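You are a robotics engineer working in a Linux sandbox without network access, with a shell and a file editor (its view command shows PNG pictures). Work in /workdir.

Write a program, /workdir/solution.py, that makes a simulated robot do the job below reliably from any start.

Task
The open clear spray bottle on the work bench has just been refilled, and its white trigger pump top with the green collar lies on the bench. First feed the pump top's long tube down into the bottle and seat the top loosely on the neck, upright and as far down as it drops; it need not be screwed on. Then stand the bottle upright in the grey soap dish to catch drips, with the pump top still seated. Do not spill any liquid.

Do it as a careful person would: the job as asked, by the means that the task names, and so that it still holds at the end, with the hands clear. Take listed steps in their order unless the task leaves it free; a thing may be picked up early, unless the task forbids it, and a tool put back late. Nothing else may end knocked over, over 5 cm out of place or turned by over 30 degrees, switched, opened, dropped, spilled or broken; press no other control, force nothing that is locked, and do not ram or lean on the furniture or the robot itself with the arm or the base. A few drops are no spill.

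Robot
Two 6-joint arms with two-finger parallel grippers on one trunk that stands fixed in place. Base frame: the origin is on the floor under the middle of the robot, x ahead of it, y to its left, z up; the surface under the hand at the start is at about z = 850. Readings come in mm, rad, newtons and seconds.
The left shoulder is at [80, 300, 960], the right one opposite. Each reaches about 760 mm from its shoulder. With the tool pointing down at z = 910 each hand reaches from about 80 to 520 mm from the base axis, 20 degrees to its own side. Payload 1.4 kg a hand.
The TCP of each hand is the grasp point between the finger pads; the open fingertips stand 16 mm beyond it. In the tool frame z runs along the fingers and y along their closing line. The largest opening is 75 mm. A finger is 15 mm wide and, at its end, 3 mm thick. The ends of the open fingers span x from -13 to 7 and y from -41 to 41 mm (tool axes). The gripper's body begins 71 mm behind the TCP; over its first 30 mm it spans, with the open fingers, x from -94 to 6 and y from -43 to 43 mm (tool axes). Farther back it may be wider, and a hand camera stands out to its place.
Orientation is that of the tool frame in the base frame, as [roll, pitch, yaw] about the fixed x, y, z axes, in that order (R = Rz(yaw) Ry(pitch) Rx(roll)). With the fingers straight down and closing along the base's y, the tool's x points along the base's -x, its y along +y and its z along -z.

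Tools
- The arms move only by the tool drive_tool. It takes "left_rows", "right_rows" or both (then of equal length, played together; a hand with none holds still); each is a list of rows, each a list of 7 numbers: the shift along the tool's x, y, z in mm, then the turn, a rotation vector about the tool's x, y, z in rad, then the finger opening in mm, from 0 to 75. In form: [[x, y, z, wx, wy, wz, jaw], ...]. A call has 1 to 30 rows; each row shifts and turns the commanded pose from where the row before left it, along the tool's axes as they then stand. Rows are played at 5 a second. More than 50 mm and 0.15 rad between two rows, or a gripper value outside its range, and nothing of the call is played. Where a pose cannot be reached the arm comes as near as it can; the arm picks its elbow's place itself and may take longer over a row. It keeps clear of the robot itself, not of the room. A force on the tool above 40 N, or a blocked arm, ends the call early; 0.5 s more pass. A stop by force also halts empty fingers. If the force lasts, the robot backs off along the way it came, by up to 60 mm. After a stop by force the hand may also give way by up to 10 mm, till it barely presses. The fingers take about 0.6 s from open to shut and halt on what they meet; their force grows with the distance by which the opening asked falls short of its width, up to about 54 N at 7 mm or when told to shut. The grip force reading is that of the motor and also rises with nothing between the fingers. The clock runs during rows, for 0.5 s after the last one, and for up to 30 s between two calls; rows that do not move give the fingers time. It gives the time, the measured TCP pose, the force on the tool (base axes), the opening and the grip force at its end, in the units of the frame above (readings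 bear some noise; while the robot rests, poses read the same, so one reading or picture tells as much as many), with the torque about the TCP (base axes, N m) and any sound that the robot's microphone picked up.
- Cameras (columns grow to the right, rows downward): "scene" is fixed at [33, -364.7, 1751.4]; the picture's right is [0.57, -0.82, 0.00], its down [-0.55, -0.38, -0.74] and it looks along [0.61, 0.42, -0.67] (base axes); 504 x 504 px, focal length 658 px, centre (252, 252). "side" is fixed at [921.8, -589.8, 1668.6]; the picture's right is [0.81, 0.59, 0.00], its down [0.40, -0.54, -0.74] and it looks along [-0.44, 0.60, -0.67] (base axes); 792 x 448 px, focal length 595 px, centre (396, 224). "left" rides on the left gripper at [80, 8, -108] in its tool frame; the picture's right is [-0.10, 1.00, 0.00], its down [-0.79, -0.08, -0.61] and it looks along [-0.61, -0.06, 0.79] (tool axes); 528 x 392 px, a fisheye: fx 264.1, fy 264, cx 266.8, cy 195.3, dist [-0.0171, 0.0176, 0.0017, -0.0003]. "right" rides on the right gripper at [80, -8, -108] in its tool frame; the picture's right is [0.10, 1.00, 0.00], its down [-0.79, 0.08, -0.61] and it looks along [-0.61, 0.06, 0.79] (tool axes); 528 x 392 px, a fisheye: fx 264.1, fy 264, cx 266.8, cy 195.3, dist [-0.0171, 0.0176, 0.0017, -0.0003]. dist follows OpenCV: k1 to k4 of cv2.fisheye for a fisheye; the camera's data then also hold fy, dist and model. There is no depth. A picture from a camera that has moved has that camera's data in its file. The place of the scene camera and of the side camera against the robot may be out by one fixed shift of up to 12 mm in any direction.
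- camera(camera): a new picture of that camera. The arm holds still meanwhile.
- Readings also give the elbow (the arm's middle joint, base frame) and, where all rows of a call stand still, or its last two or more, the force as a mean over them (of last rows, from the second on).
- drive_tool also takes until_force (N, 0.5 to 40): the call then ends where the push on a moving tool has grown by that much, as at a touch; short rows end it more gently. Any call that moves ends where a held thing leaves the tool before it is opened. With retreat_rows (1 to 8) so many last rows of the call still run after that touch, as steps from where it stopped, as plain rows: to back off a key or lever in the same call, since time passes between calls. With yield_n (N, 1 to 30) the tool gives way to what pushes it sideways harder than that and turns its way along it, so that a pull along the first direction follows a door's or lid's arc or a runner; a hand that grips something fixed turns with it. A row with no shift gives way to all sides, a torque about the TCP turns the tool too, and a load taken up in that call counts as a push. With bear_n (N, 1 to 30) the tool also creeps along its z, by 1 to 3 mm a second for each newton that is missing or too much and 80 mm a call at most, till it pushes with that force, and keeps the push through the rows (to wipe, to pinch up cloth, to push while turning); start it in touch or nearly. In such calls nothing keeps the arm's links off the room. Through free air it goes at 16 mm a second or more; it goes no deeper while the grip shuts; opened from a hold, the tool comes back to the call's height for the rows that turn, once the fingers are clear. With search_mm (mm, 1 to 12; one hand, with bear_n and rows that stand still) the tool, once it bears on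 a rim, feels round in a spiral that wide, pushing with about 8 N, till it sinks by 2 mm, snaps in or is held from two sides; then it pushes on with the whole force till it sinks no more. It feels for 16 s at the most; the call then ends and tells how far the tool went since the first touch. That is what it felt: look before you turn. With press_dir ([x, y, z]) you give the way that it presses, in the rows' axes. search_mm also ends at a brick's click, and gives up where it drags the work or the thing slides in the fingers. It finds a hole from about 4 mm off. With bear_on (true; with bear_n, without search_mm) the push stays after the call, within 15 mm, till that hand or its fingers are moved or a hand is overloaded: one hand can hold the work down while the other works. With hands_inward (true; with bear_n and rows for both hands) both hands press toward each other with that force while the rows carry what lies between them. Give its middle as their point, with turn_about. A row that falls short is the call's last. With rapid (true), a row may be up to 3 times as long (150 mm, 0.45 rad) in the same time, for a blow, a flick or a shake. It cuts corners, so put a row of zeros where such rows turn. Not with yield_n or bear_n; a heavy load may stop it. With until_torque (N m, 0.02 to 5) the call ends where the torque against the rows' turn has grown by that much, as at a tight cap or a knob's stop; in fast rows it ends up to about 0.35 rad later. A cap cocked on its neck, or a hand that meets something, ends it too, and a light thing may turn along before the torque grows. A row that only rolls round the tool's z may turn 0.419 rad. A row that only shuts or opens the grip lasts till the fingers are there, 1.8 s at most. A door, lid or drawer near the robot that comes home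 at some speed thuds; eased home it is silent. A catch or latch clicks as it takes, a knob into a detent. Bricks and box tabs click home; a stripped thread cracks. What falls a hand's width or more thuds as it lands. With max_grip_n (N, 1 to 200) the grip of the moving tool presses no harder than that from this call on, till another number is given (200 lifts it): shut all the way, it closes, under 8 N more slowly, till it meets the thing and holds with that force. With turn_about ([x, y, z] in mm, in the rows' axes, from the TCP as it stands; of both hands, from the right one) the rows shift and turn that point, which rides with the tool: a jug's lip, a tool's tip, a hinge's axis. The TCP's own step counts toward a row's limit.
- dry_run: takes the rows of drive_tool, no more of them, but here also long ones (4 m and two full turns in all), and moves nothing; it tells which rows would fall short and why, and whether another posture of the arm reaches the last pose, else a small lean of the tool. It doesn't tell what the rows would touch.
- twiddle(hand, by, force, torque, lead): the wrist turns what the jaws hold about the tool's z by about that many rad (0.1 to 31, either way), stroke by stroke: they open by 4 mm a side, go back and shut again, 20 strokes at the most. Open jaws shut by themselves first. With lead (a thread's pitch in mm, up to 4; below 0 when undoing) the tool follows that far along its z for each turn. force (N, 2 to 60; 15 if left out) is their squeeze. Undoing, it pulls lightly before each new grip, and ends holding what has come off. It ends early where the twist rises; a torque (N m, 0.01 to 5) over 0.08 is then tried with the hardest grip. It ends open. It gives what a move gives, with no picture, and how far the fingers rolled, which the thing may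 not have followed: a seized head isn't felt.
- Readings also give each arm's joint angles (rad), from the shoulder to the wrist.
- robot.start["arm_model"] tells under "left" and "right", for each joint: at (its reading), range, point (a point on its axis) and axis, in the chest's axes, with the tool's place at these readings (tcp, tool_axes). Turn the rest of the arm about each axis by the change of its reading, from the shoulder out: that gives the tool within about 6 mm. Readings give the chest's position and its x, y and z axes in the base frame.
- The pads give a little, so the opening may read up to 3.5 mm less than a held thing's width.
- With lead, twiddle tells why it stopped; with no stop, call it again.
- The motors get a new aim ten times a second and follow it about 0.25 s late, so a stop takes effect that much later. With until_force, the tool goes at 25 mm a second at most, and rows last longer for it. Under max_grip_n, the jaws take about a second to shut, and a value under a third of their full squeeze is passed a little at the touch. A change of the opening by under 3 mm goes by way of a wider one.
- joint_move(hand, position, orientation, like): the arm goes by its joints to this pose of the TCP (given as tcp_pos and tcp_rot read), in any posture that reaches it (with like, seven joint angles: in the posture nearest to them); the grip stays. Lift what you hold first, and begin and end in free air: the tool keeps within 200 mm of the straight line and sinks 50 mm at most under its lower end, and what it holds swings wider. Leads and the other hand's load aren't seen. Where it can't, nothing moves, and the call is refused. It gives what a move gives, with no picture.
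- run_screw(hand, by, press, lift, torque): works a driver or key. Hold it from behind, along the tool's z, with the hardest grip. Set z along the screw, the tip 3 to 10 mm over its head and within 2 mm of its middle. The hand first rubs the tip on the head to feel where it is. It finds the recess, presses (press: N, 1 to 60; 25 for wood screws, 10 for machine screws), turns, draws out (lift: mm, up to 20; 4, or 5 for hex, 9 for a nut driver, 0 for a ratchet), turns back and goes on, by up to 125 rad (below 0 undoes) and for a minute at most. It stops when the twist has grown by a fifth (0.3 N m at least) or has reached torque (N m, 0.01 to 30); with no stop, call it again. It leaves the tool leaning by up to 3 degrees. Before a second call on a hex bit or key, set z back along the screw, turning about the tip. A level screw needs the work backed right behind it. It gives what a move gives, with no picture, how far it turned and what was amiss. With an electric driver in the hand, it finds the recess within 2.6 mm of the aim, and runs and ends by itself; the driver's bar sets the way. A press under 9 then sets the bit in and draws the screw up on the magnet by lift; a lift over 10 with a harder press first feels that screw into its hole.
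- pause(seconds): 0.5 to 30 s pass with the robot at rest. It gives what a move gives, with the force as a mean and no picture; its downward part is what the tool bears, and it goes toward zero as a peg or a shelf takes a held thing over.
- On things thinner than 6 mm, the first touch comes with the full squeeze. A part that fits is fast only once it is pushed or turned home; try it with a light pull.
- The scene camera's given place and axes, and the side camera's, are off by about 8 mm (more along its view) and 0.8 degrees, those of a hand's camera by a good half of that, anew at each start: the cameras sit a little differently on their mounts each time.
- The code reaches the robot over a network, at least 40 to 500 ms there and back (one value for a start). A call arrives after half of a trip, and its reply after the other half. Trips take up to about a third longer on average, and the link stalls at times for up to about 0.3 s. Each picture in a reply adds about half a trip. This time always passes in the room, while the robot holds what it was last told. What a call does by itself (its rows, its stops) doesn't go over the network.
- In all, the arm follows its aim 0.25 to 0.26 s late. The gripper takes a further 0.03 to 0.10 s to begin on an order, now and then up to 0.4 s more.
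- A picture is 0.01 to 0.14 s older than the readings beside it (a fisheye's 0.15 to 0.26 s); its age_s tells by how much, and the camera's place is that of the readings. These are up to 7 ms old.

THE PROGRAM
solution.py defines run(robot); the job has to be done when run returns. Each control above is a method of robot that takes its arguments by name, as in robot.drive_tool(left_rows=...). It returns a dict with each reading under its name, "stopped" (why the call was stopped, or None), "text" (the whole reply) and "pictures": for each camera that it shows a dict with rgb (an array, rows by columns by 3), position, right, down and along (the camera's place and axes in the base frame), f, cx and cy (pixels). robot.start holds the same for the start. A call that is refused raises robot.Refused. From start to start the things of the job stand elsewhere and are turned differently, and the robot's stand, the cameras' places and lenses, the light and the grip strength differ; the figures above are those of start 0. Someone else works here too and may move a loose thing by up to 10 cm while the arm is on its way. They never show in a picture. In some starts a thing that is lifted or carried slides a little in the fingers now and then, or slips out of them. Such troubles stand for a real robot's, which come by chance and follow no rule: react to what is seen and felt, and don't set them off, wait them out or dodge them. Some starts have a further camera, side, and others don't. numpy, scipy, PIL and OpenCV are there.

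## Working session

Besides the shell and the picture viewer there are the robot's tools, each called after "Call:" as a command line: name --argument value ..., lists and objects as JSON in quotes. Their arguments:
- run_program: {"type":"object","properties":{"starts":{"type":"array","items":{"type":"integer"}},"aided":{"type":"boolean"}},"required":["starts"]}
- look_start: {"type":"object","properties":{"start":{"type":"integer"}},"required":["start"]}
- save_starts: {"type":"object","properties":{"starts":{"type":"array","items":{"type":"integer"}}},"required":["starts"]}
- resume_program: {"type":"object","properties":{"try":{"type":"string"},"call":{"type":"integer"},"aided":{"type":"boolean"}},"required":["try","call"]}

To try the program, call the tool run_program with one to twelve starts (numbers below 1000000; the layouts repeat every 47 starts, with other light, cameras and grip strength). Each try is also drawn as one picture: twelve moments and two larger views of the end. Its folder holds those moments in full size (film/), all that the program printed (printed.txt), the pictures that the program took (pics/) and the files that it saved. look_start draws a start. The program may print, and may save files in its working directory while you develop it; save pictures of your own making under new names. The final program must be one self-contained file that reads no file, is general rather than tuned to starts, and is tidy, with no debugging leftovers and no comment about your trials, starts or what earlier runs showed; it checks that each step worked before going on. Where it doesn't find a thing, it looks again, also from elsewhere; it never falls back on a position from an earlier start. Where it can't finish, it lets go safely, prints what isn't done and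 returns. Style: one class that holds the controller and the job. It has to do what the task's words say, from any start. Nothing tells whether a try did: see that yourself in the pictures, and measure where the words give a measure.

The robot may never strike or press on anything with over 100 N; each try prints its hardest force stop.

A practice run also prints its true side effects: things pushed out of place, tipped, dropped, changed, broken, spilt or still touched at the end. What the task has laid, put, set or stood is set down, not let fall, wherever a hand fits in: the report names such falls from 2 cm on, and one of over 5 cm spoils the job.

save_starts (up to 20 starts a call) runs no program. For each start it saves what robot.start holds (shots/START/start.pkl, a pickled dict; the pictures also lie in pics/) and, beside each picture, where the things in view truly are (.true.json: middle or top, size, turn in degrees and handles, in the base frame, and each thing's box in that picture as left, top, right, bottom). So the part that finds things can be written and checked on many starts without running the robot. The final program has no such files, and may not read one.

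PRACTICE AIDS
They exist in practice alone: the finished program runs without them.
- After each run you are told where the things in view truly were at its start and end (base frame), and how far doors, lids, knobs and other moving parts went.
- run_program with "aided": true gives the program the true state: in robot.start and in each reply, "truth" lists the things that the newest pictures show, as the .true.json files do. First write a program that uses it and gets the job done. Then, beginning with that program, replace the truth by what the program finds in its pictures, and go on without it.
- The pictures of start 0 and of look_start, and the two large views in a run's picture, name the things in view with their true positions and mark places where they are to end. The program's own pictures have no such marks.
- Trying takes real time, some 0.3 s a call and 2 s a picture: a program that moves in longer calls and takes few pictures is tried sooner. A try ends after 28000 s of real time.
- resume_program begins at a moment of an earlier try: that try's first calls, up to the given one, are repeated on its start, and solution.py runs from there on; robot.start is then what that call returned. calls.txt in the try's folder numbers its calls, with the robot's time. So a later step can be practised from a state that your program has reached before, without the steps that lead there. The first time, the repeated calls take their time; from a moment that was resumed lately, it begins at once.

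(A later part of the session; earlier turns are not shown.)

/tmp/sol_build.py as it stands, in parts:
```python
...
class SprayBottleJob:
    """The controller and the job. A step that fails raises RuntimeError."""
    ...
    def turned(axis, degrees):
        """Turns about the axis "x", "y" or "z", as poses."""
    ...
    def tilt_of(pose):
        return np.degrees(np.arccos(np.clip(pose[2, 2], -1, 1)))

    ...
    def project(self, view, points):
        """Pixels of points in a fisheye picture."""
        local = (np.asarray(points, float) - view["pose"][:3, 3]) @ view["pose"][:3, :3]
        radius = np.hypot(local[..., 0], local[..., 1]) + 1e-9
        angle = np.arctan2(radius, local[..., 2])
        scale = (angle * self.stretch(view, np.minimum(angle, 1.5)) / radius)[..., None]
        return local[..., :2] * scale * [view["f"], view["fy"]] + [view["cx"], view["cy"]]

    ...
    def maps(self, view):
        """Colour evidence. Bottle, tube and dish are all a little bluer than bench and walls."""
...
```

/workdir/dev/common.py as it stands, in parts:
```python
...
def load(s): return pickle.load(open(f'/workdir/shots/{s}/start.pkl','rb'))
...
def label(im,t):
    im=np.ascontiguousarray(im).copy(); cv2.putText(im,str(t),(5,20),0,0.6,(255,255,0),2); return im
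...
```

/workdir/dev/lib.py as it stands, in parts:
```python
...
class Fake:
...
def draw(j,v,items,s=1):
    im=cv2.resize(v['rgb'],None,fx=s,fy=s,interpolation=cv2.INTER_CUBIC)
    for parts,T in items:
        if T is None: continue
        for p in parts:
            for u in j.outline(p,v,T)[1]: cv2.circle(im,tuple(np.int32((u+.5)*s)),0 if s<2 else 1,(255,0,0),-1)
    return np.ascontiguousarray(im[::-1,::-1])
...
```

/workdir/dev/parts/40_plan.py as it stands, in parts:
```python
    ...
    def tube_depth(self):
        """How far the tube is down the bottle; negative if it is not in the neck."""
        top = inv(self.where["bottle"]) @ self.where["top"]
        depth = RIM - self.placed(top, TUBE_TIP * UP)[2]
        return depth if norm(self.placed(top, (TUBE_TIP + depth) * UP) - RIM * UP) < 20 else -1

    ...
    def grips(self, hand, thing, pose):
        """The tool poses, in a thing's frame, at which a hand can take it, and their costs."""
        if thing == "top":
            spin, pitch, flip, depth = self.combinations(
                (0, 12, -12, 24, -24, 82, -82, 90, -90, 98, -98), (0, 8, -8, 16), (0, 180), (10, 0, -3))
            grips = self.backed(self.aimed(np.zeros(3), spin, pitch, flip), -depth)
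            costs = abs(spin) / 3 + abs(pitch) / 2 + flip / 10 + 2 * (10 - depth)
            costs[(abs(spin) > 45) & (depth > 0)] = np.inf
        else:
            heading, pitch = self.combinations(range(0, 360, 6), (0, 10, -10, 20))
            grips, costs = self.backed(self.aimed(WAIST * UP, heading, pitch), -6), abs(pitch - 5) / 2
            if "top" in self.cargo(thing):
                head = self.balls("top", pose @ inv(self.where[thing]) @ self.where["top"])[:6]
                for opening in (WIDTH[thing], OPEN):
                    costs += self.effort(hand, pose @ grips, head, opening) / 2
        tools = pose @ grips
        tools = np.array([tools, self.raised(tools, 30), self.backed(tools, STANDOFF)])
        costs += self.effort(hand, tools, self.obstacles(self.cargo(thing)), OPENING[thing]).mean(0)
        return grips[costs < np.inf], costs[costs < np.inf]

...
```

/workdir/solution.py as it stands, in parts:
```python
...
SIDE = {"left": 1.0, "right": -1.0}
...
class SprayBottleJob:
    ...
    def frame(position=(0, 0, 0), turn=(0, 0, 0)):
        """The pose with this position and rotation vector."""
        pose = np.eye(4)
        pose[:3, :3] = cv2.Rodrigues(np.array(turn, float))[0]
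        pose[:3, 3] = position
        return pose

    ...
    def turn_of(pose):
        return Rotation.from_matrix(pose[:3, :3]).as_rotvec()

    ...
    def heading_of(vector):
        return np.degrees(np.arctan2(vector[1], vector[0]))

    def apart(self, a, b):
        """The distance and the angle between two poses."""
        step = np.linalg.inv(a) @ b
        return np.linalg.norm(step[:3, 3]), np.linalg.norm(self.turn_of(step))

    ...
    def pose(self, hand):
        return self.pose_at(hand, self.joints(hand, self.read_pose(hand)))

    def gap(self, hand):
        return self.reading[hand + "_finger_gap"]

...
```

```bash
cd /workdir; df -h . | tail -1; ls runs/007_start41; ls runs/007_start41/pics | head -12; head -8 runs/007_start41/calls.txt | cut -c1-200; du -sh runs/007_start41/*
cd dev; cat > devwrap.py <<'E'


import pickle as _pickle, traceback as _tb
np.set_printoptions(suppress=True, linewidth=200, precision=1)
class Proxy:
    def __init__(s, r):
        s._r = r; s.start = r.start; s.Refused = r.Refused; s.log = []; s.t = {}; s.f = open('dbg.txt', 'w'); s._up('start', {}, r.start)
    def _up(s, n, k, o):
        s.fresh = {a['name']: a for a in o.get('truth') or []}; s.t.update(s.fresh)
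        s.log.append((n, k, {**o, 'pictures': None, 'truth': {n: a for n, a in s.fresh.items() if 'spray' in n or n in ('trigger', 'soap dish')}}))
    def note(s, *a): print(len(s.log) - 1, *a, file=s.f, flush=True)
    def __getattr__(s, n):
        def f(**k):
            o = getattr(s._r, n)(**k); s._up(n, k, o)
            ex = [l for l in o['text'].split('\n') if not l.startswith(('left_', 'right_', 'chest', 'clock', 'right joints', 'left joints', 'taken'))]
            if ex or o.get('stopped'): s.note('   !!', o.get('stopped'), ex)
            return o
        return f
    def true(s, thing):
        J = SprayBottleJob; t = s.fresh
        n = {'bottle': 'spray bottle', 'neck': 'spray bottle', 'dish': 'soap dish'}.get(thing)
        if n:
            a = s.t.get(n)
            return a and J.frame(a['centre'][:2] + [a['foot_top_z'][0]], (0, 0, np.radians(a['yaw'])))
        if not all(k in t for k in ('spray nozzle', 'trigger', 'spray head')): return None
        x = np.array(t['spray nozzle']['axis']); y = np.array(t['trigger']['axis'])
        loc = np.array([[0, 0, 0], [40.6, 0, 120.3], [29.9, 0, 112.2], [47.6, 0, 120.3]])
        w = np.array([t['spray head']['centre'], t['spray nozzle']['pivot'], t['trigger']['pivot'], t['spray nozzle']['centre']])
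        R = Rotation.align_vectors(np.vstack([w - w.mean(0), 100 * x, 100 * y]), np.vstack([loc - loc.mean(0), [100, 0, 0], [0, 100, 0]]))[0]
        return J.frame(w.mean(0) + R.apply([0, 0, 79.5] - loc.mean(0)), R.as_rotvec())
class Dev(SprayBottleJob):
    def __init__(s, r): super().__init__(r); s.fits = []; s.views = {}; s.ctx = []
    def look(s, hand):
        v = super().look(hand); v['i'] = len(s.robot.log) - 1; v['true'] = {t: s.robot.true(t) for t in ('bottle', 'dish', 'top')}; s.views[v['i']] = v; return v
    def e(s, thing, T=None, G=None):
        T = s.where.get(thing) if T is None else T; G = s.robot.true(thing) if G is None else G
        if T is None or G is None: return '?'
        r = np.degrees(s.turn_of(inv(G) @ T)) if thing in ('top', 'cap', 'collar') else [(s.heading_of(T[:3, 0]) - s.heading_of(G[:3, 0]) + 90) % 180 - 90]
        return 'err ' + ' '.join('%.1f' % x for x in (T - G)[:3, 3]) + ' / ' + ' '.join('%.0f' % x for x in r)
    def fit(s, shape, views, start, spread):
        T, q = super().fit(shape, views, start, spread); s.fits.append((s.ctx[-1], shape, [v['i'] for v in views], start, spread, T, q)); return T, q
    def rel(s):
        b, t, d = (s.robot.true(k) for k in ('bottle', 'top', 'dish'))
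        if b is None: return ''
        return 'TRUE bottle %s tilt %s' % (b[:3, 3], s.robot.t['spray bottle']['tilt']) + ('' if t is None else ' top-b %s tilt %.0f' % ((t - b)[:3, 3], s.tilt_of(t))) + (' in dish %s %.0f' % ((inv(d) @ b)[:3, 3], s.heading_of((inv(d) @ b)[:3, 0])) if d is not None and s.apart(d, b)[0] < 90 else '')
def _wrap(name, show):
    base = getattr(SprayBottleJob, name)
    def f(s, *a, **k):
        s.ctx.append(name); n = len(s.fits); o = 'FAILED'
        try: o = base(s, *a, **k); return o
        finally:
            s.ctx.pop()
            try: t = show(s, o, *a)
            except Exception as e: t = repr(e)
            if t is not None: s.robot.note(name + ('!FAILED' if isinstance(o, str) else ''), t, *(['q', *['%.2f' % f[-1] for f in s.fits[n:][:14]]] if name in _Q else []))
    f.__name__ = name; setattr(Dev, name, f)
_Q = ('locate', 'locate_top', 'confirm', 'check_hold', 'collar_offset')
_h = lambda s: '%s %s' % (s.holds[s.held][:3, 3], np.degrees(s.turn_of(s.turned('y', 90) @ s.holds[s.held]))) if s.held else ''
for _n, _s in dict(
    calibrate=lambda s, o, v: (o, {h: np.degrees(s.joint_error[h]) for h in SIDE}), map_clutter=lambda s, o, v: (s.bench_edge, len(s.clutter)),
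    locate=lambda s, o, t, v: f'{t} {o} {s.where[t][:3, 3]} {s.e(t)}', locate_top=lambda s, o, v: f'{o} {s.where["top"][:3, 3]} {s.e("top")} depth {s.tube_depth():.1f}',
    confirm=lambda s, o, t, v: f'{t} {s.e(t)} moved {s.apart(s.fits[-1][3], s.fits[-1 if isinstance(o, str) else -2][5])[0]:.1f}', check_hold=lambda s, o, v: f'{_h(s)} {s.e(s.held)}',
    collar_offset=lambda s, o: f'{o} {s.rel()}', pick=lambda s, o, p: f'{p.thing} {p.hand} gap {s.gap(p.hand)} {_h(s)} {s.e(p.thing)}',
    release=lambda s, o: s.rel(), lower=lambda s, o, g: f'{s.where[s.held][2, 3] - g[2, 3]:.1f} {s.rel()}', seat_collar=lambda s, o, g: f'{s.tube_depth():.1f} {s.rel()}',
    plan_feeding=lambda s, o, *a: o and f'{o.hand} {o.goal}', lift=lambda s, o, h: f'{h} {s.e(s.held)}', carry_bottle=lambda s, o, w: f'{s.e("bottle")} {s.rel()}',
    settle=lambda s, o, h, g, *a: '%s %.1f' % ((s.pose(h) - g)[:3, 3], np.degrees(s.apart(s.pose(h), g)[1])) if s.apart(s.pose(h), g)[0] > (a[0] if a else 2) else None,
    advance=lambda s, o: f'{o} t={s.reading["clock"]}', recover=lambda s, o, g: g).items(): _wrap(_n, _s)
def run(robot):
    r = Proxy(robot); j = Dev(r)
    try: j.run()
    except Exception: r.note(_tb.format_exc()); raise
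    finally:
        _pickle.dump(dict(log=r.log, fits=j.fits, views={i: {k: x for k, x in v.items() if k not in ('rgb', 'maps')} for i, v in j.views.items()},
                          state={k: getattr(j, k) for k in ('joint_error', 'base_error', 'mount_error', 'unblocked', 'where', 'clutter', 'bench_edge')}), open('dev.pkl', 'wb'))
E
cat > mk.sh <<'E'
#!/bin/bash
cd /workdir/dev
if [ "$1" = final ]; then cat parts/* > ../solution.py; else cat parts/* devwrap.py > ../solution.py; fi
python3 -c "import ast;ast.parse(open('/workdir/solution.py').read())"; wc -l ../solution.py
E
chmod +x mk.sh; sed -i 's|costs = abs(spin) / 3 + abs(pitch)|costs = np.minimum(abs(spin), 40) + abs(pitch)|' parts/40_plan.py; ./mk.sh
```

```text
/dev/vda        252G  2.1G   80G   3% /
calls.txt
dbg.txt
film
film.png
log.pkl
pics
printed.txt
solution.py
000_left.json
000_left.png
000_right.json
000_right.png
000_scene.json
000_scene.png
000_side.json
000_side.png
003_left.json
003_left.png
004_right.json
004_right.png
1 1.2 s drive_tool
2 3.6 s drive_tool
3 3.6 s camera
4 3.8 s camera
5 5.6 s drive_tool
6 5.7 s camera
7 5.8 s camera
8 7.7 s drive_tool
4.0K	runs/007_start41/calls.txt
8.0K	runs/007_start41/dbg.txt
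1.9M	runs/007_start41/film
1.0M	runs/007_start41/film.png
43M	runs/007_start41/log.pkl
22M	runs/007_start41/pics
0	runs/007_start41/printed.txt
24K	runs/007_start41/solution.py
1353 ../solution.py
```

Call:
run_program --starts '[41,88,0,19]' --aided true

```text
start 41: the program did not end by itself; ended at 301 s after 253 calls; force stops 0; side effects: none; picture: runs/008_start41/film.png
truly, at the start (base frame, mm): spray head middle [449.0, -194.0, 883.0], turned -91.0 degrees; spray bottle middle [531.0, -138.0, 969.0], turned -69.0 degrees; soap dish middle [587.0, 108.0, 862.0], turned -78.0 degrees; trigger middle [448.0, -287.0, 868.0], turned to -0.0 degrees (shut 0.0, open 19.0); spray nozzle middle [448.0, -321.0, 859.0], turned to 90.0 degrees (shut 0.0, open 90.0); left bench drawer middle [471.0, 307.0, 712.0], slid to 0.0 (shut 0.0, open 340.0); scouring sponge middle [600.0, 350.0, 865.0]; middle bench drawer middle [471.0, -220.0, 712.0], slid to 0.0 (shut 0.0, open 340.0); bar of soap middle [760.0, 310.0, 865.0], turned -75.0 degrees; nail brush middle [760.0, 450.0, 867.0], turned -70.0 degrees; measuring jug middle [690.0, -510.0, 922.0], turned -120.0 degrees
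truly, at the end (base frame, mm): spray head middle [543.0, -134.0, 1019.0], turned -8.0 degrees; spray bottle middle [540.0, -134.0, 969.0], turned -73.0 degrees; soap dish middle [587.0, 108.0, 862.0], turned -78.0 degrees; trigger middle [568.0, -139.0, 1111.0], turned to -0.0 degrees (shut 0.0, open 19.0); spray nozzle middle [580.0, -141.0, 1143.0], turned to 90.0 degrees (shut 0.0, open 90.0); middle bench drawer middle [471.0, -220.0, 712.0], slid to 0.0 (shut 0.0, open 340.0); funnel middle [800.0, 70.0, 912.0], turned -90.0 degrees
truly, parts that move: trigger turns from 0 (shut) to 19 (open) degrees: -0 at the start, -0 to -0 on the way, -0 at the end; spray nozzle turns from 0 (shut) to 90 (open) degrees: 90 at the start, 90 to 90 on the way, 90 at the end; left bench drawer slides from 0 (shut) to 340 (open) mm: 0 at the start, 0 to 0 on the way, 0 at the end; middle bench drawer slides from 0 (shut) to 340 (open) mm: 0 at the start, 0 to 0 on the way, 0 at the end; utility room light switch turns from -7 (shut) to 7 (open) degrees: 7 at the start, 7 to 7 on the way, 7 at the end; shower gel bottle flip lid turns from 0 (shut) to 150 (open) degrees: -0 at the start, -0 to -0 on the way, -0 at the end

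start 88: the program ran to its end; ended at 628 s after 488 calls; force stops 0; side effects: soap dish was pushed out of place; spray bench is still touched; spray bench trigger is still touched; picture: runs/008_start88/film.png
truly, at the start (base frame, mm): spray head middle [449.0, -194.0, 883.0], turned -91.0 degrees; spray bottle middle [531.0, -138.0, 969.0], turned -69.0 degrees; soap dish middle [587.0, 108.0, 862.0], turned -78.0 degrees; trigger middle [448.0, -287.0, 868.0], turned to -0.0 degrees (shut 0.0, open 19.0); spray nozzle middle [448.0, -321.0, 859.0], turned to 90.0 degrees (shut 0.0, open 90.0); left bench drawer middle [471.0, 307.0, 712.0], slid to 0.0 (shut 0.0, open 340.0); scouring sponge middle [600.0, 350.0, 865.0]; middle bench drawer middle [471.0, -220.0, 712.0], slid to 0.0 (shut 0.0, open 340.0); bar of soap middle [760.0, 310.0, 865.0], turned -75.0 degrees; nail brush middle [760.0, 450.0, 867.0], turned -70.0 degrees; measuring jug middle [690.0, -510.0, 922.0], turned -120.0 degrees
truly, at the end (base frame, mm): spray head middle [475.0, -16.0, 1004.0], turned -10.0 degrees; spray bottle middle [465.0, -16.0, 970.0], turned -60.0 degrees; soap dish middle [620.0, 154.0, 862.0], turned -92.0 degrees; trigger middle [525.0, -7.0, 1084.0], turned to -0.0 degrees (shut 0.0, open 19.0); spray nozzle middle [545.0, -4.0, 1112.0], turned to 90.0 degrees (shut 0.0, open 90.0); funnel middle [800.0, 70.0, 912.0], turned -90.0 degrees; scouring sponge middle [600.0, 350.0, 865.0]; vial cap middle [820.0, -150.0, 904.0], turned -90.0 degrees; oil vial middle [820.0, -150.0, 879.0], turned -90.0 degrees; middle bench drawer middle [471.0, -220.0, 712.0], slid to 0.0 (shut 0.0, open 340.0); left bench drawer middle [471.0,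 307.0, 712.0], slid to 0.0 (shut 0.0, open 340.0); bar of soap middle [760.0, 310.0, 865.0], turned -75.0 degrees
truly, parts that move: trigger turns from 0 (shut) to 19 (open) degrees: -0 at the start, -0 to -0 on the way, -0 at the end; spray nozzle turns from 0 (shut) to 90 (open) degrees: 90 at the start, 90 to 90 on the way, 90 at the end; left bench drawer slides from 0 (shut) to 340 (open) mm: 0 at the start, 0 to 0 on the way, 0 at the end; middle bench drawer slides from 0 (shut) to 340 (open) mm: 0 at the start, 0 to 0 on the way, 0 at the end; utility room light switch turns from -7 (shut) to 7 (open) degrees: 7 at the start, 7 to 7 on the way, 7 at the end; shower gel bottle flip lid turns from 0 (shut) to 150 (open) degrees: -0 at the start, -0 to -0 on the way, -0 at the end; soap dispenser pump slides from 0 (shut) to 13 (open) mm: -0 at the start, -0 to -0 on the way, -0 at the end
advance: the dish is not seen where it was
advance: the bottle does not come down
recover: the bottle does not come down
advance: the bottle does not come down
recover: the bottle does not come down
advance: the bottle does not come down
recover: the bottle does not come down
advance: the bottle does not come down
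recover: the bottle does not come down
advance: the bottle does not come down
recover: the bottle does not come down
advance: the bottle does not come down
recover: the bottle does not come down
advance: the bottle does not come down
recover: the bottle does not come down
advance: the bottle does not come down
recover: the bottle does not come down
advance: the bottle does not come down
recover: the bottle does not come down
advance: the bottle does not come down
recover: the bottle does not come down
advance: the bottle does not come down
recover: the bottle does not come down
Not done: the bottle is not seen standing in the dish with its top seated.

start 0: the program ran to its end; ended at 634 s after 339 calls; force stops 0; side effects: soap dish was pushed out of place; spray bench/cap is still touched; picture: runs/008_start0/film.png
truly, at the start (base frame, mm): spray head middle [512.0, -205.0, 883.0], turned -91.0 degrees; spray bottle middle [735.0, -159.0, 969.0], turned -121.0 degrees; soap dish middle [735.0, 2.0, 862.0], turned 143.0 degrees; trigger middle [511.0, -298.0, 868.0], turned to -0.0 degrees (shut 0.0, open 19.0); spray nozzle middle [511.0, -332.0, 859.0], turned to 90.0 degrees (shut 0.0, open 90.0); middle bench drawer middle [571.0, -270.0, 712.0], slid to 0.0 (shut 0.0, open 340.0); left bench drawer middle [571.0, 257.0, 712.0], slid to 0.0 (shut 0.0, open 340.0); scouring sponge middle [700.0, 300.0, 865.0]; measuring jug middle [754.0, -520.0, 922.0], turned -120.0 degrees
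truly, at the end (base frame, mm): spray head middle [499.0, 1.0, 1022.0], turned 79.0 degrees; spray bottle middle [519.0, 7.0, 972.0], turned 22.0 degrees; soap dish middle [722.0, 87.0, 862.0], turned 136.0 degrees; trigger middle [502.0, 30.0, 1113.0], turned to -0.0 degrees (shut 0.0, open 19.0); spray nozzle middle [504.0, 42.0, 1145.0], turned to 90.0 degrees (shut 0.0, open 90.0); scouring sponge middle [700.0, 300.0, 865.0]
truly, parts that move: trigger turns from 0 (shut) to 19 (open) degrees: -0 at the start, -0 to -0 on the way, -0 at the end; spray nozzle turns from 0 (shut) to 90 (open) degrees: 90 at the start, 90 to 90 on the way, 90 at the end; middle bench drawer slides from 0 (shut) to 340 (open) mm: 0 at the start, 0 to 0 on the way, 0 at the end; left bench drawer slides from 0 (shut) to 340 (open) mm: 0 at the start, 0 to 0 on the way, 0 at the end; utility room light switch turns from -7 (shut) to 7 (open) degrees: 7 at the start, 7 to 7 on the way, 7 at the end; bathroom light switch turns from -7 (shut) to 7 (open) degrees: 7 at the start, 7 to 7 on the way, 7 at the end; shower gel bottle flip lid turns from 0 (shut) to 150 (open) degrees: -0 at the start, -0 to -0 on the way, -0 at the end; junior shampoo bottle flip lid turns from 0 (shut) to 150 (open) degrees: -0 at the start, -0 to -0 on the way, -0 at the end
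nd): the arm was blocked; the commanded pose is now the measured one
recover: a move was stopped: stopped in row 9 (right hand): the arm was blocked; the commanded pose is now the measured one
advance: a move was stopped: stopped in row 9 (right hand): the arm was blocked; the commanded pose is now the measured one
recover: a move was stopped: stopped in row 9 (right hand): the arm was blocked; the commanded pose is now the measured one
advance: a move was stopped: stopped in row 9 (right hand): the arm was blocked; the commanded pose is now the measured one
recover: a move was stopped: stopped in row 9 (right hand): the arm was blocked; the commanded pose is now the measured one
advance: a move was stopped: stopped in row 9 (right hand): the arm was blocked; the commanded pose is now the measured one
recover: a move was stopped: stopped in row 9 (right hand): the arm was blocked; the commanded pose is now the measured one
advance: a move was stopped: stopped in row 9 (right hand): the arm was blocked; the commanded pose is now the measured one
recover: a move was stopped: stopped in row 9 (right hand): the arm was blocked; the commanded pose is now the measured one
advance: a move was stopped: stopped in row 9 (right hand): the arm was blocked; the commanded pose is now the measured one
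recover: a move was stopped: stopped in row 9 (right hand): the arm was blocked; the commanded pose is now the measured one
advance: a move was stopped: stopped in row 9 (right hand): the arm was blocked; the commanded pose is now the measured one
recover: a move was stopped: stopped in row 9 (right hand): the arm was blocked; the commanded pose is now the measured one
advance: a move was stopped: stopped in row 9 (right hand): the arm was blocked; the commanded pose is now the measured one
recover: a move was stopped: stopped in row 9 (right hand): the arm was blocked; the commanded pose is now the measured one
advance: a move was stopped: stopped in row 9 (right hand): the arm was blocked; the commanded pose is now the measured one
recover: a move was stopped: stopped in row 9 (right hand): the arm was blocked; the commanded pose is now the measured one
advance: a move was stopped: stopped in row 9 (right hand): the arm was blocked; the commanded pose is now the measured one
recover: a move was stopped: stopped in row 9 (right hand): the arm was blocked; the commanded pose is now the measured one
Not done: the bottle is not seen standing in the dish with its top seated.

start 19: the program ran to its end; ended at 552 s after 421 calls; force stops 0; side effects: none; picture: runs/008_start19/film.png
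truly, at the start (base frame, mm): spray head middle [549.0, -103.0, 883.0], turned -91.0 degrees; spray bottle middle [716.0, -68.0, 969.0], turned -57.0 degrees; soap dish middle [691.0, 99.0, 862.0], turned -98.0 degrees; spray nozzle middle [548.0, -230.0, 859.0], turned to 90.0 degrees (shut 0.0, open 90.0); trigger middle [548.0, -196.0, 868.0], turned to -0.0 degrees (shut 0.0, open 19.0); left bench drawer middle [571.0, 257.0, 712.0], slid to 0.0 (shut 0.0, open 340.0); middle bench drawer middle [571.0, -270.0, 712.0], slid to 0.0 (shut 0.0, open 340.0); scouring sponge middle [700.0, 300.0, 865.0]; measuring jug middle [790.0, -418.0, 922.0], turned -120.0 degrees
truly, at the end (base frame, mm): spray head middle [711.0, -61.0, 1020.0], turned 17.0 degrees; spray bottle middle [717.0, -67.0, 969.0], turned -54.0 degrees; soap dish middle [691.0, 99.0, 862.0], turned -98.0 degrees; utility room light switch middle [113.0, 533.0, 1203.0], turned to 7.0 degrees (shut -7.0, open 7.0); bathroom light switch middle [86.0, 533.0, 1203.0], turned to 7.0 degrees (shut -7.0, open 7.0)
truly, parts that move: spray nozzle turns from 0 (shut) to 90 (open) degrees: 90 at the start, 90 to 90 on the way, 90 at the end; trigger turns from 0 (shut) to 19 (open) degrees: -0 at the start, -0 to -0 on the way, -0 at the end; left bench drawer slides from 0 (shut) to 340 (open) mm: 0 at the start, 0 to 0 on the way, 0 at the end; middle bench drawer slides from 0 (shut) to 340 (open) mm: 0 at the start, 0 to 0 on the way, 0 at the end; utility room light switch turns from -7 (shut) to 7 (open) degrees: 7 at the start, 7 to 7 on the way, 7 at the end; bathroom light switch turns from -7 (shut) to 7 (open) degrees: 7 at the start, 7 to 7 on the way, 7 at the end; junior shampoo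 bottle flip lid turns from 0 (shut) to 150 (open) degrees: -0 at the start, -0 to -0 on the way, -0 at the end; shower gel bottle flip lid turns from 0 (shut) to 150 (open) degrees: -0 at the start, -0 to -0 on the way, -0 at the end
advance: the fingers do not get round the top
advance: the left camera has no place to look from
advance: the left camera has no place to look from
advance: the left camera has no place to look from
advance: the left camera has no place to look from
advance: the left camera has no place to look from
advance: the left camera has no place to look from
advance: the left camera has no place to look from
advance: the left camera has no place to look from
advance: the left camera has no place to look from
advance: the left camera has no place to look from
advance: the left camera has no place to look from
Not done: the bottle is not seen standing in the dish with its top seated.
```

```bash
cd /workdir/runs; cat 008_start41/printed.txt | tail -5; head -60 008_start41/dbg.txt | cut -c1-190; tail -12 008_start41/dbg.txt | cut -c1-200
```

```text
31 calibrate (np.int64(1722), {'left': array([-0. ,  0.6,  0.1,  1.2, -0.5,  2.1]), 'right': array([ 0.1,  0. ,  0.1, -4. , -0. ,  1. ])})
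42 locate bottle True [ 531.4 -137.7  848.3] err 0.4 0.3 -1.7 / 0 q 0.73 0.74 0.76 0.77
42 locate dish True [584.6 107.8 849.2] err -2.4 -0.2 -0.8 / -2 q 0.47 0.50 0.87 0.86
42 locate_top True [ 448.1 -271.3  897.5] err -0.2 0.8 -0.6 / 0 0 -3 depth -1.0 q 0.81 0.81
42 map_clutter (np.float64(270.0), 184)
42 plan_feeding right [ 16.  -42.9   0. ]
46 confirm top err -1.0 0.4 -0.0 / -0 1 1 moved 2.0 q 0.82 0.81
49 confirm top err -1.2 -0.1 0.5 / -0 0 -1 moved 1.1 q 0.80 0.79
54 confirm top err -0.6 -0.2 0.3 / -0 1 -1 moved 1.1 q 0.79 0.80
56 pick top right gap 31.3 [ 0.2 -1.7 -9.7] [  0.    0.1 -12.4] err -1.1 -0.1 0.2 / -0 0 -1
58 lift 110 err -1.0 0.3 0.3 / -0 0 -1
60 check_hold [  1.2  -1.1 -10.8] [  0.6  -1.3 -13.4] err -0.7 1.5 1.3 / 0 -1 -2 q 0.75
60 plan_feeding right [ 16.  -42.9   0. ]
66 confirm bottle err -0.6 -2.1 -1.4 / 1 moved 6.2 q 0.59 0.58
66 check_hold [ 0.5 -0.1 -8.7] [  0.4   0.5 -11. ] err 4.3 0.3 -0.1 / 0 1 1 q 0.68
69 confirm bottle err -0.6 -3.4 -1.0 / 2 moved 3.1 q 0.59 0.58
69 check_hold [ 0.5  0.1 -7.8] [  0.4   0.6 -12.7] err 4.3 0.4 -0.2 / -0 1 -1 q 0.68
72 confirm bottle err -0.3 -3.8 -0.8 / 1 moved 2.0 q 0.60 0.58
72 check_hold [-0.3 -0.  -7.5] [  0.4   0.8 -12.4] err 5.1 -1.3 0.7 / 0 1 -1 q 0.69
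75 confirm bottle err 0.1 -4.7 -0.5 / 0 moved 5.0 q 0.59 0.57
75 check_hold [-0.3 -0.3 -7.4] [  0.3   1.1 -13.4] err 5.1 -1.4 0.4 / -0 1 -1 q 0.70
78 confirm bottle err 0.7 -5.5 -0.2 / 0 moved 3.7 q 0.60 0.59
78 check_hold [ 0.4 -0.1 -8.1] [  0.2   1.3 -13.1] err 4.3 -0.9 0.1 / -0 2 -1 q 0.67
82 check_hold [ 0.2  0.2 -8.1] [  0.9   1.  -12.8] err 3.9 -0.6 0.1 / 1 1 -1 q 0.67
86 settle [ 0.   0.3 -1.1] 0.3
88 collar_offset [0.5 3.5 0. ] TRUE bottle [ 531. -138.  850.] tilt 0 top-b [ -1.1  -5.8 253.4] tilt 1 q 0.58 0.69 0.62 0.72
92 settle [0.6 0.2 0.5] 0.2
94 collar_offset [-0.7 -0.4  0. ] TRUE bottle [ 531. -138.  850.] tilt 0 top-b [ -0.2  -1.8 254.2] tilt 2 q 0.62 0.74 0.56 0.67
100 collar_offset [ 0.6 -0.1  0. ] TRUE bottle [ 532. -137.  850.] tilt 0 top-b [ -1.9  -3.1 254.8] tilt 1 q 0.49 0.77 0.56 0.68
105 settle [0.4 0.4 2.1] 0.3
107 collar_offset [ 0.6 -0.2  0. ] TRUE bottle [ 534. -137.  850.] tilt 0 top-b [ -3.6  -2.4 256.5] tilt 1 q 0.54 0.81 0.59 0.69
112 settle [0.3 0.1 1.4] 0.4
114 collar_offset [ 0.2 -0.3  0. ] TRUE bottle [ 534. -137.  850.] tilt 0 top-b [ -2.6  -2.1 255.5] tilt 1 q 0.48 0.78 0.55 0.64
119 settle [-0.1  0.3  2.2] 0.4
121 collar_offset [-0.3 -0.1  0. ] TRUE bottle [ 534. -137.  850.] tilt 0 top-b [ -1.8  -2.4 256.5] tilt 1 q 0.48 0.76 0.54 0.72
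127 collar_offset [ 0.2 -0.3  0. ] TRUE bottle [ 534. -137.  850.] tilt 0 top-b [ -2.1  -2.4 253.7] tilt 1 q 0.45 0.70 0.54 0.70
128 seat_collar 205.2 TRUE bottle [ 534. -137.  850.] tilt 0 top-b [ -2.5  -2.5 249.2] tilt 5
131 release TRUE bottle [ 534. -137.  850.] tilt 0 top-b [ -3.5  -2.5 248.7] tilt 5
131 advance False t=157.7
142 locate bottle True [ 533.2 -137.6  849.6] err -0.8 -0.6 -0.4 / -0 q 0.77
142 locate dish True [584.8 107.8 848.6] err -2.2 -0.2 -1.4 / -1 q 0.84
146 locate_top True [ 531.9 -137.9 1097. ] err 1.4 1.5 -1.8 / -0 2 -1 depth 207.2 q 0.65 0.62 0.61 0.61 0.58 0.69 0.70 0.66 0.59 0.62 0.61 0.61 0.59 0.70
146 map_clutter (np.float64(270.0), 204)
146 plan_feeding right [ 24.  -42.8   0. ]
150 confirm top err 2.1 -0.5 -1.5 / -1 3 3 moved 3.2 q 0.57 0.57
154 confirm top err 2.6 -1.3 -1.2 / -0 4 -0 moved 1.4 q 0.55 0.56
157 confirm top err 3.3 0.1 -0.5 / -0 5 -6 moved 3.4 q 0.59 0.58
160 pick top right gap 31.1 [ -0.4  -0.2 -10.5] [-0.1 -0.2  0.3] err 2.8 1.1 -0.4 / -0 5 -6
161 lift 110 err 2.7 0.8 -0.4 / -0 5 -6
163 check_hold [-1.3  1.  -8.2] [ -0.6   1.  -14. ] err 4.7 2.3 0.5 / -1 6 -20 q 0.55 0.59 0.56 0.49 0.47 0.35 0.29 0.40 0.21 0.42 0.26 0.40 0.29
163 plan_feeding right [344.   18.9   0. ]
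166 check_hold [-1.5  0.3 -9.3] [-0.7 -4.8 -2. ] err 3.9 1.4 0.6 / -1 0 -8 q 0.55 0.43 0.58 0.39 0.47 0.35 0.26 0.36 0.22 0.38 0.18 0.39 0.17
170 collar_offset [2.8 0.3 0. ] TRUE bottle [ 534. -137.  850.] tilt 0 top-b [ -2.9  -0.  254.5] tilt 1 q 0.58 0.78 0.68 0.74
174 settle [-0.1  0.  -1.5] 0.1
176 collar_offset [ 0.3 -0.7  0. ] TRUE bottle [ 534. -137.  850.] tilt 0 top-b [ -0.6   1.5 251.8] tilt 1 q 0.63 0.72 0.68 0.66
181 settle [0.9 0.6 1.6] 0.4
183 collar_offset [-0.6 -0.7  0. ] TRUE bottle [ 536. -137.  850.] tilt 0 top-b [ -1.6   2.3 255.7] tilt 1 q 0.68 0.85 0.65 0.71
187 settle [-0.  -0.4  0.6] 0.1
189 collar_offset [0.8 0.3 0. ] TRUE bottle [ 536. -137.  850.] tilt 0 top-b [ -2.6   1.  253.8] tilt 1 q 0.61 0.83 0.68 0.66
193 settle [0.3 0.2 0.6] 0.1
220 collar_offset [-0.1  0.1  0. ] TRUE bottle [ 540. -134.  850.] tilt 0 top-b [ -3.6  -0.8 254.6] tilt 1 q 0.62 0.82 0.67 0.69
225 settle [0.3 0.2 1. ] 0.1
227 collar_offset [ 0.1 -0.6  0. ] TRUE bottle [ 540. -134.  850.] tilt 0 top-b [ -3.9   0.2 254.8] tilt 1 q 0.66 0.78 0.63 0.69
232 settle [ 0.1 -1.1  2.6] 0.3
234 collar_offset [-0.1  0.4  0. ] TRUE bottle [ 540. -134.  850.] tilt 0 top-b [ -3.9  -0.5 256.8] tilt 1 q 0.63 0.79 0.62 0.68
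235 seat_collar 204.4 TRUE bottle [ 541. -134.  850.] tilt 0 top-b [ -4.3   0.  249.6] tilt 5
238 release TRUE bottle [ 540. -134.  850.] tilt 0 top-b [ -3.6   0.2 248.7] tilt 5
238 advance False t=280.7
249 locate bottle True [ 537.4 -134.3  850.4] err -2.6 -0.3 0.4 / -2 q 0.79
249 locate dish True [585.4 107.7 848.2] err -1.6 -0.3 -1.8 / -1 q 0.86
253 locate_top True [ 537.  -133.2 1095.5] err 0.7 0.6 -3.2 / -1 1 -1 depth 209.4 q 0.62 0.60 0.60 0.63 0.62 0.70 0.71 0.63 0.64 0.61 0.60 0.64 0.62 0.71
253 map_clutter (np.float64(270.0), 176)
```

```bash
cd /workdir/dev; cat >> lib.py <<'E'
class Run:
    def __init__(s,S,name):
        s.dir=sorted(glob.glob(f'/workdir/runs/*{name}'))[-1]; s.__dict__.update(pickle.load(open(s.dir+'/dev.pkl','rb')))
        s.j=S.SprayBottleJob(Fake(s.log[0][2])); s.j.__dict__.update(s.state)
    def view(s,i):
        v=dict(s.views[i]); v['rgb']=np.ascontiguousarray(cv2.imread(f'{s.dir}/pics/{i:03d}_{v["hand"]}.png')[...,::-1]); return v
    def show(s,i,half=None,z=1,centre=None,tint=False):
        v=s.view(i); F={}
        for f in s.fits:
            if i in f[2] and (f[1] not in F or f[-1]>F[f[1]][-1]): F[f[1]]=f
        if tint: m=s.j.maps(v); v['rgb']=np.dstack([np.uint8(np.clip(80+m['tint']*1200,0,255)*(.4+.6*m['free']))]*3)
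        SH=s.j.fit.__globals__['SHAPES']
        im=draw(s.j,v,[(SH[k],f[5]) for k,f in F.items()],z)
        if half:
            u=(np.array([527,391])-s.j.project(v,centre if centre is not None else list(F.values())[-1][5][:3,3]))*z
            im=cv2.getRectSubPix(im,(int(2*half*z),int(2*half*z)),tuple(map(float,u)))
        return label(im,i)
E
ls ../runs/008_start*/dev.pkl; for s in 88 0 19; do echo == $s; grep -v "settle\|locate \|map_cl" ../runs/008_start$s/dbg.txt | head -48 | cut -c1-150 | grep -v "confirm top\|plan_f"; done
```

```text
../runs/008_start0/dev.pkl
../runs/008_start19/dev.pkl
../runs/008_start88/dev.pkl
== 88
31 calibrate (np.int64(1741), {'left': array([ 0.1,  0.7,  0. ,  1.1, -0.5,  1.9]), 'right': array([ 0.2, -0. ,  0.1, -3.9, -0.1,  0.9])})
42 locate_top True [ 447.3 -271.4  897.9] err -1.0 0.7 -0.1 / 0 -0 -2 depth -1.0 q 0.81 0.81
58 pick top right gap 31.5 [  0.6  -0.6 -10.1] [ -0.1   0.  -11.8] ?
60 lift 110 ?
62 check_hold [  1.3   0.6 -10.7] [  0.1  -0.4 -13.5] err 1.0 0.2 1.5 / -0 -1 -3 q 0.76
68 confirm bottle err -1.3 -2.5 -1.8 / 1 moved 5.6 q 0.58 0.56
68 check_hold [  1.3   0.7 -12.9] [ -0.8  10.4 -14.6] ? q 0.50 0.64
71 confirm bottle err -0.9 -4.1 -1.3 / 1 moved 5.3 q 0.58 0.57
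71 check_hold [  1.2   0.5 -13.5] [ -0.6  10.3 -14.3] ? q 0.61 0.61 0.49 0.34 0.48 0.30 0.39 0.31 0.41 0.31 0.33 0.25 0.37
74 confirm bottle err -0.4 -5.2 -1.0 / 0 moved 3.5 q 0.57 0.56
74 check_hold [  1.    0.6 -13.7] [ -0.6  10.  -14.5] ? q 0.62
77 confirm bottle err 0.2 -6.1 -0.7 / -0 moved 3.3 q 0.58 0.56
77 check_hold [  1.1   1.  -13.7] [ -0.8  10.4 -14.6] err 5.1 -1.1 -0.4 / -0 1 -8 q 0.60 0.61 0.50 0.41 0.49 0.31 0.39 0.29 0.42 0.29 0.31 0.34 0.23
81 confirm bottle err 0.9 -7.1 -0.3 / 0 moved 3.0 q 0.58 0.55
81 check_hold [  1.7   0.5 -14.3] [ -0.9  11.1 -13.9] err 4.1 0.3 -0.8 / -0 2 -7 q 0.60 0.60 0.55 0.42 0.54 0.32 0.50 0.31 0.46 0.28 0.29 0.30 0.28
85 check_hold [  1.2   0.8 -14.2] [  1.2  11.5 -11.9] err 3.9 1.1 -0.5 / 1 2 -5 q 0.65
89 collar_offset [0.1 4.  0. ] TRUE bottle [ 531. -138.  850.] tilt 0 top-b [ -0.6  -8.7 255.4] tilt 3 q 0.69 0.65 0.57 0.61
95 collar_offset [0.5 1.4 0. ] TRUE bottle [ 531. -138.  850.] tilt 0 top-b [ -0.7  -4.3 253.6] tilt 3 q 0.66 0.64 0.62 0.53
101 collar_offset [-0.  -0.8  0. ] TRUE bottle [ 531. -138.  850.] tilt 0 top-b [ -0.1  -1.8 254.6] tilt 3 q 0.66 0.76 0.61 0.58
106 collar_offset [-0.1 -0.3  0. ] TRUE bottle [ 531. -138.  850.] tilt 0 top-b [ -0.1  -1.9 254.7] tilt 2 q 0.67 0.67 0.66 0.59
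111 collar_offset [-0.1 -0.1  0. ] TRUE bottle [ 531. -138.  850.] tilt 0 top-b [ -0.4  -2.1 254.5] tilt 2 q 0.64 0.65 0.66 0.56
116 collar_offset [ 1.  -0.2  0. ] TRUE bottle [ 531. -138.  850.] tilt 0 top-b [ -1.1  -2.1 255.2] tilt 2 q 0.70 0.78 0.65 0.57
122 collar_offset [-0.6 -0.2  0. ] TRUE bottle [ 531. -138.  850.] tilt 0 top-b [  0.2  -2.3 255.1] tilt 2 q 0.59 0.77 0.62 0.56
127 collar_offset [-0.1  0.6  0. ] TRUE bottle [ 531. -138.  850.] tilt 0 top-b [ -0.1  -2.9 253.9] tilt 2 q 0.66 0.67 0.65 0.57
134 collar_offset [-0.3  0.3  0. ] TRUE bottle [ 531. -138.  850.] tilt 0 top-b [ -0.1  -2.5 254.8] tilt 2 q 0.62 0.72 0.62 0.59
135 seat_collar 204.8 TRUE bottle [ 532. -138.  850.] tilt 0 top-b [ -2.4  -3.  249.7] tilt 5
138 release TRUE bottle [ 531. -138.  850.] tilt 0 top-b [ -1.7  -3.9 248.3] tilt 6
138 advance False t=160.5
153 locate_top True [ 530.3 -140.6 1095.3] err 1.1 1.3 -2.9 / -2 2 -2 depth 208.7 q 0.64 0.61 0.61 0.62 0.61 0.72 0.71 0.64 0.64 0.61 0.58 0.63 0.63 0
169 pick top right gap 31.3 [-1.3 -0.7 -9.3] [-0.   0.1 -0.2] err 2.3 0.7 -1.5 / -1 1 -0
170 lift 110 err 2.6 0.1 -1.5 / -1 2 -0
172 check_hold [-4.4  0.6 -7.2] [ -2.4  12.4 -14.9] err 4.8 1.2 1.8 / -3 14 -15 q 0.50 0.53 0.48 0.44 0.40 0.37 0.24 0.39 0.24 0.38 0.26 0.38 0.30
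175 check_hold [-1.2  1.  -8.8] [ 1.7 -1.8 -7.3] err 3.3 1.8 -1.5 / 1 -0 -8 q 0.45 0.43 0.49 0.38 0.39 0.24 0.39 0.36 0.22 0.36 0.21 0.21 0.21
181 collar_offset [1.  0.3 0. ] TRUE bottle [ 531. -138.  850.] tilt 0 top-b [ -0.3  -0.8 257.7] tilt 0 q 0.71 0.73 0.71 0.70
185 collar_offset [-0.2  0.3  0. ] TRUE bottle [ 531. -138.  850.] tilt 0 top-b [  0.1  -0.1 254.4] tilt 1 q 0.65 0.70 0.76 0.66
186 seat_collar 222.5 TRUE bottle [ 531. -139.  850.] tilt 0 top-b [ -0.3   0.2 233.6] tilt 0
189 release TRUE bottle [ 531. -139.  850.] tilt 0 top-b [  0.9  -0.5 233. ] tilt 0
189 advance False t=222.9
== 0
31 calibrate (np.int64(1828), {'left': array([-0.1,  0.1,  0.1,  3. , -0.3,  2.3]), 'right': array([-0. ,  0. ,  0. ,  0.4,  0.1,  0.7])})
42 locate_top True [ 512.6 -282.2  896.3] err 1.2 0.9 -1.8 / -0 0 -3 depth -1.0 q 0.82 0.82
60 pick top right gap 31.3 [ -0.3  -0.  -10.8] [ -0.6   7.9 -12.1] err 0.1 -1.7 -0.3 / -1 1 -8
62 lift 110 err 0.8 -0.7 0.4 / -1 1 -8
64 check_hold [  0.4  -0.3 -11. ] [ -0.4   7.8 -12.8] err 0.2 0.1 0.3 / -0 0 -9 q 0.70
70 confirm bottle err -1.7 1.6 -1.3 / -0 moved 0.7 q 0.71 0.70
70 check_hold [ -0.1   0.1 -12.4] [ -0.3   7.  -17.9] err 0.1 -0.2 0.1 / 0 -0 -13 q 0.56 0.56 0.46 0.42 0.45 0.30 0.37 0.29 0.35 0.35 0.31 0.39 0.37
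74 confirm bottle err -0.9 1.0 -1.0 / -3 moved 2.6 q 0.72 0.70
74 check_hold [ -1.   -0.  -11.8] [ -0.5   9.3 -18.7] err 2.0 -2.6 1.5 / 1 0 -14 q 0.53 0.54 0.45 0.43 0.44 0.31 0.39 0.32 0.34 0.32 0.35 0.36 0.30
80 confirm bottle err -1.0 1.1 -0.9 / -5 moved 0.6 q 0.68 0.69
80 check_hold [ -1.5  -0.  -11.7] [ -0.3   9.1 -18.6] err 2.2 -2.7 1.3 / 1 0 -14 q 0.53 0.54 0.45 0.41 0.42 0.32 0.35 0.33 0.36 0.37 0.34 0.35 0.37
84 confirm bottle err -1.3 1.4 -0.9 / -6 moved 1.2 q 0.69 0.69
84 check_hold [ -1.2   0.3 -11.7] [ -0.5   9.3 -18. ] err 1.9 -0.9 0.8 / 0 0 -13 q 0.56 0.56 0.57 0.42 0.44 0.32 0.34 0.31 0.30 0.31 0.34 0.35 0.36
87 confirm bottle err -1.2 1.4 -0.8 / -7 moved 0.4 q 0.67 0.68
87 check_hold [ -0.4   0.2 -11.7] [ -0.6  10.8 -17.8] err 1.8 0.8 0.5 / 0 2 -13 q 0.58 0.57 0.52 0.51 0.48 0.32 0.49 0.34 0.29 0.31 0.34 0.32 0.32
91 check_hold [ -0.9   0.4 -13.4] [  2.5  11.7 -14.5] err -0.3 0.8 0.9 / 3 3 -9 q 0.61 0.59 0.56 0.57 0.53 0.44 0.36 0.44 0.38 0.45 0.31 0.46 0.27
96 collar_offset [ 0.9 -0.5  0. ] TRUE bottle [ 735. -159.  850.] tilt 0 top-b [ -0.2   0.8 252.6] tilt 4 q 0.61 0.74 0.62 0.53
100 collar_offset [ 1.1 -1.   0. ] TRUE bottle [ 735. -159.  850.] tilt 0 top-b [ -0.4   1.6 252.2] tilt 4 q 0.62 0.78 0.60 0.50
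106 collar_offset [-0.2 -0.5  0. ] TRUE bottle [ 735. -159.  850.] tilt 0 top-b [  0.6   1.6 252.6] tilt 4 q 0.68 0.78 0.60 0.49
107 seat_collar 219.9 TRUE bottle [ 738. -161.  849.] tilt 2 top-b [ -2.4   4.  234.9] tilt 2
110 release TRUE bottle [ 741. -164.  850.] tilt 0 top-b [  0.9  -0.4 233. ] tilt 0
110 advance False t=156.1
125 locate_top True [ 740.4 -162.8 1083.2] err -1.4 1.6 0.2 / -0 1 -1 depth 220.2 q 0.64 0.62 0.62 0.61 0.60 0.58 0.69 0.70 0.63 0.62 0.60 0.60 0.60 0
129 confirm bottle err 0.8 0.0 -0.6 / 2 moved 4.4 q 0.73 0.72
132 confirm bottle err 1.3 -1.2 0.0 / -0 moved 3.0 q 0.71 0.68
136 confirm bottle err 1.9 -2.1 0.5 / -0 moved 2.0 q 0.66 0.65
137 pick bottle right gap 44.0 [167.7  -1.5 -35.3] [ 7.8  7.5 95.6] err 0.9 -3.1 0.5 / -0
139 confirm dish err 0.3 2.3 -1.8 / -0 moved 2.3 q 0.67 0.66
144 lift 15.0 err 8.2 1.4 40.3 / -9
146 carry_bottle err 13.2 37.5 87.8 / 11 TRUE bottle [731. -27. 846.] tilt 10 top-b [ -0.5  30.3 265.4] tilt 5 in dish [-62.8  49.8  -4. ] 177
148 confirm!FAILED dish err 9.3 -48.7 -1.8 / 11 moved 5.8 q 0.25
148 advance!FAILED FAILED t=220.8
148 recover False
156 confirm dish err 2.1 0.7 0.0 / 0 moved 2.0 q 0.72 0.69
157 lift 42.0 err 19.6 39.3 110.6 / 10
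158 carry_bottle err 8.6 26.0 92.7 / -47 TRUE bottle [741.  18. 846.] tilt 12 top-b [-10.4  21.6 269.3] tilt 6 in dish [-59.2  30.8  -4. ] -140
160 confirm!FAILED dish err 6.1 -28.3 0.0 / -2 moved 12.4 q 0.43
160 advance!FAILED FAILED t=237.1
162 lift 42.0 err 17.5 29.2 117.1 / -46
164 carry_bottle err 2.9 17.5 78.2 / -59 TRUE bottle [524.  -4. 847.] tilt 10 top-b [-26.   -1.4 255.5] tilt 1
166    !! stopped in row 9 (right hand): the arm was blocked; the commanded pose is now the measured one ['stops so far: 1', 'stopped in row 9 (right 
166 lower!FAILED 80.9 TRUE bottle [524.  -3. 847.] tilt 9 top-b [-26.8  -1.  260.9] tilt 2
166 recover!FAILED True
== 19
31 calibrate (np.int64(2191), {'left': array([-0.1,  0.2,  0.1,  3.6, -0.5, -0.1]), 'right': array([ 0.1,  0.1,  0.1, -3.9, -0.5, -1.5])})
42 locate_top True [ 548.6 -181.3  895.6] err 0.2 -0.2 -2.5 / 0 0 -3 depth -1.0 q 0.81 0.80
57 pick top right gap 31.6 [  0.1   0.1 -11.9] [ -1.6   7.6 -24.3] err 1.4 -1.5 -1.1 / -4 -1 -7
59 lift 110 err 1.5 -0.3 -0.2 / -3 -1 -7
61 check_hold [ -0.5   0.1 -12.7] [  3.1   6.8 -14.6] err 1.1 -0.7 0.7 / 1 -1 3 q 0.74
63 lift 110 err 0.9 -1.3 -0.1 / 1 -1 3
69 lower -2.4 TRUE bottle [716. -68. 850.] tilt 0 top-b [-247.2    9.3   50.2] tilt 80
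72 release TRUE bottle [716. -68. 850.] tilt 0 top-b [-249.9    9.7   48.1] tilt 79
72 advance False t=87.6
83 locate_top True [467.1 -58.2 896.4] err 1.0 0.1 -1.7 / 0 0 -2 depth -1.0 q 0.81 0.81
102 pick!FAILED top right gap 55.9  err 0.8 -2.2 0.1 / -1 1 -12
102 advance!FAILED FAILED t=124.6
103 recover False
114 locate_top True [467.3 -58.  896.6] err 0.8 -0.0 -1.5 / -0 0 -2 depth -1.0 q 0.81 0.81
129 pick top right gap 31.1 [ 0.6  0.2 -9.5] [ -1.    7.8 -11.6] err 1.2 -1.8 -0.5 / -0 0 -9
134 lift 110 err 5.1 0.7 -0.2 / -1 -1 -5
136 check_hold [ -0.4  -0.9 -10.9] [-0.2  8.3 -9.1] err 3.9 -0.3 1.2 / 0 -0 -2 q 0.76
142 confirm bottle err 1.8 -3.2 -4.4 / -2 moved 4.7 q 0.63 0.63
142 check_hold [  0.3  -0.5 -15. ] [ 0.   8.5 -9.8] err 3.1 -3.4 1.9 / 1 0 -3 q 0.56 0.41 0.56 0.36 0.41 0.30 0.37 0.29 0.30 0.30 0.26 0.26 0.26
147 confirm bottle err 1.7 -3.9 -4.2 / -2 moved 2.2 q 0.62 0.63
147 check_hold [  0.4  -0.  -15.8] [ 0.1 11.4 -8.5] err 2.7 -3.7 1.4 / 1 0 -1 q 0.54 0.56 0.42 0.41 0.37 0.29 0.38 0.29 0.38 0.27 0.34 0.21 0.17
153 confirm bottle err 2.2 -4.3 -4.0 / -2 moved 2.7 q 0.63 0.63
153 check_hold [  0.6  -0.1 -16.5] [ -0.5  11.5 -16.4] err 0.7 -0.4 0.4 / 1 1 -9 q 0.55 0.56 0.42 0.36 0.39 0.27 0.34 0.28 0.38 0.25 0.23 0.37 0.17
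157 confirm bottle err 3.0 -4.8 -3.8 / -2 moved 4.5 q 0.62 0.63
157 check_hold [  0.3   0.6 -15.7] [ -1.1  11.5 -17.8] err 2.0 -2.8 0.5 / 0 0 -10 q 0.58 0.59 0.58 0.36 0.43 0.29 0.35 0.26 0.32 0.30 0.29 0.30 0.24
161 confirm bottle err 4.1 -5.4 -3.5 / -3 moved 5.1 q 0.62 0.62
161 check_hold [  0.8   0.3 -15.9] [ -0.9  11.7 -17.8] err 2.2 -2.5 1.0 / 1 1 -10 q 0.62 0.61 0.55 0.50 0.56 0.29 0.30 0.23 0.36 0.26 0.30 0.23 0.20
165 check_hold [  0.5   0.9 -14.2] [  1.4  12.8 -15.5] err 2.7 -0.6 1.4 / 3 2 -7 q 0.59 0.59 0.58 0.45 0.45 0.32 0.30 0.31 0.28 0.29 0.29 0.32 0.28
169 collar_offset [-2.7  4.   0. ] TRUE bottle [716. -68. 850.] tilt 0 top-b [  3.4  -7.1 249.9] tilt 3 q 0.63 0.58 0.58 0.55
175 collar_offset [-0.4  0.8  0. ] TRUE bottle [715. -67. 850.] tilt 1 top-b [  1.9  -4.5 250.4] tilt 3 q 0.67 0.43 0.44 0.49
181 collar_offset [1.6 1.  0. ] TRUE bottle [715. -67. 850.] tilt 1 top-b [  1.3  -4.  250.3] tilt 3 q 0.66 0.42 0.17 0.50
187 collar_offset [-0.2 -1.1  0. ] TRUE bottle [716. -68. 850.] tilt 0 top-b [  0.9  -1.3 249.9] tilt 3 q 0.62 0.48 0.58 0.44
196 collar_offset [1.9 0.8 0. ] TRUE bottle [718. -67. 850.] tilt 1 top-b [ -0.4  -2.  249.9] tilt 3 q 0.70 0.43 0.54 0.53
202 collar_offset [-2.5 -1.8  0. ] TRUE bottle [716. -68. 850.] tilt 0 top-b [  3.2  -0.2 249.8] tilt 3 q 0.71 0.61 0.54 0.40
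208 collar_offset [-0.8 -1.1  0. ] TRUE bottle [716. -68. 850.] tilt 0 top-b [  0.9  -1.2 249.9] tilt 3 q 0.68 0.68 0.56 0.42
```

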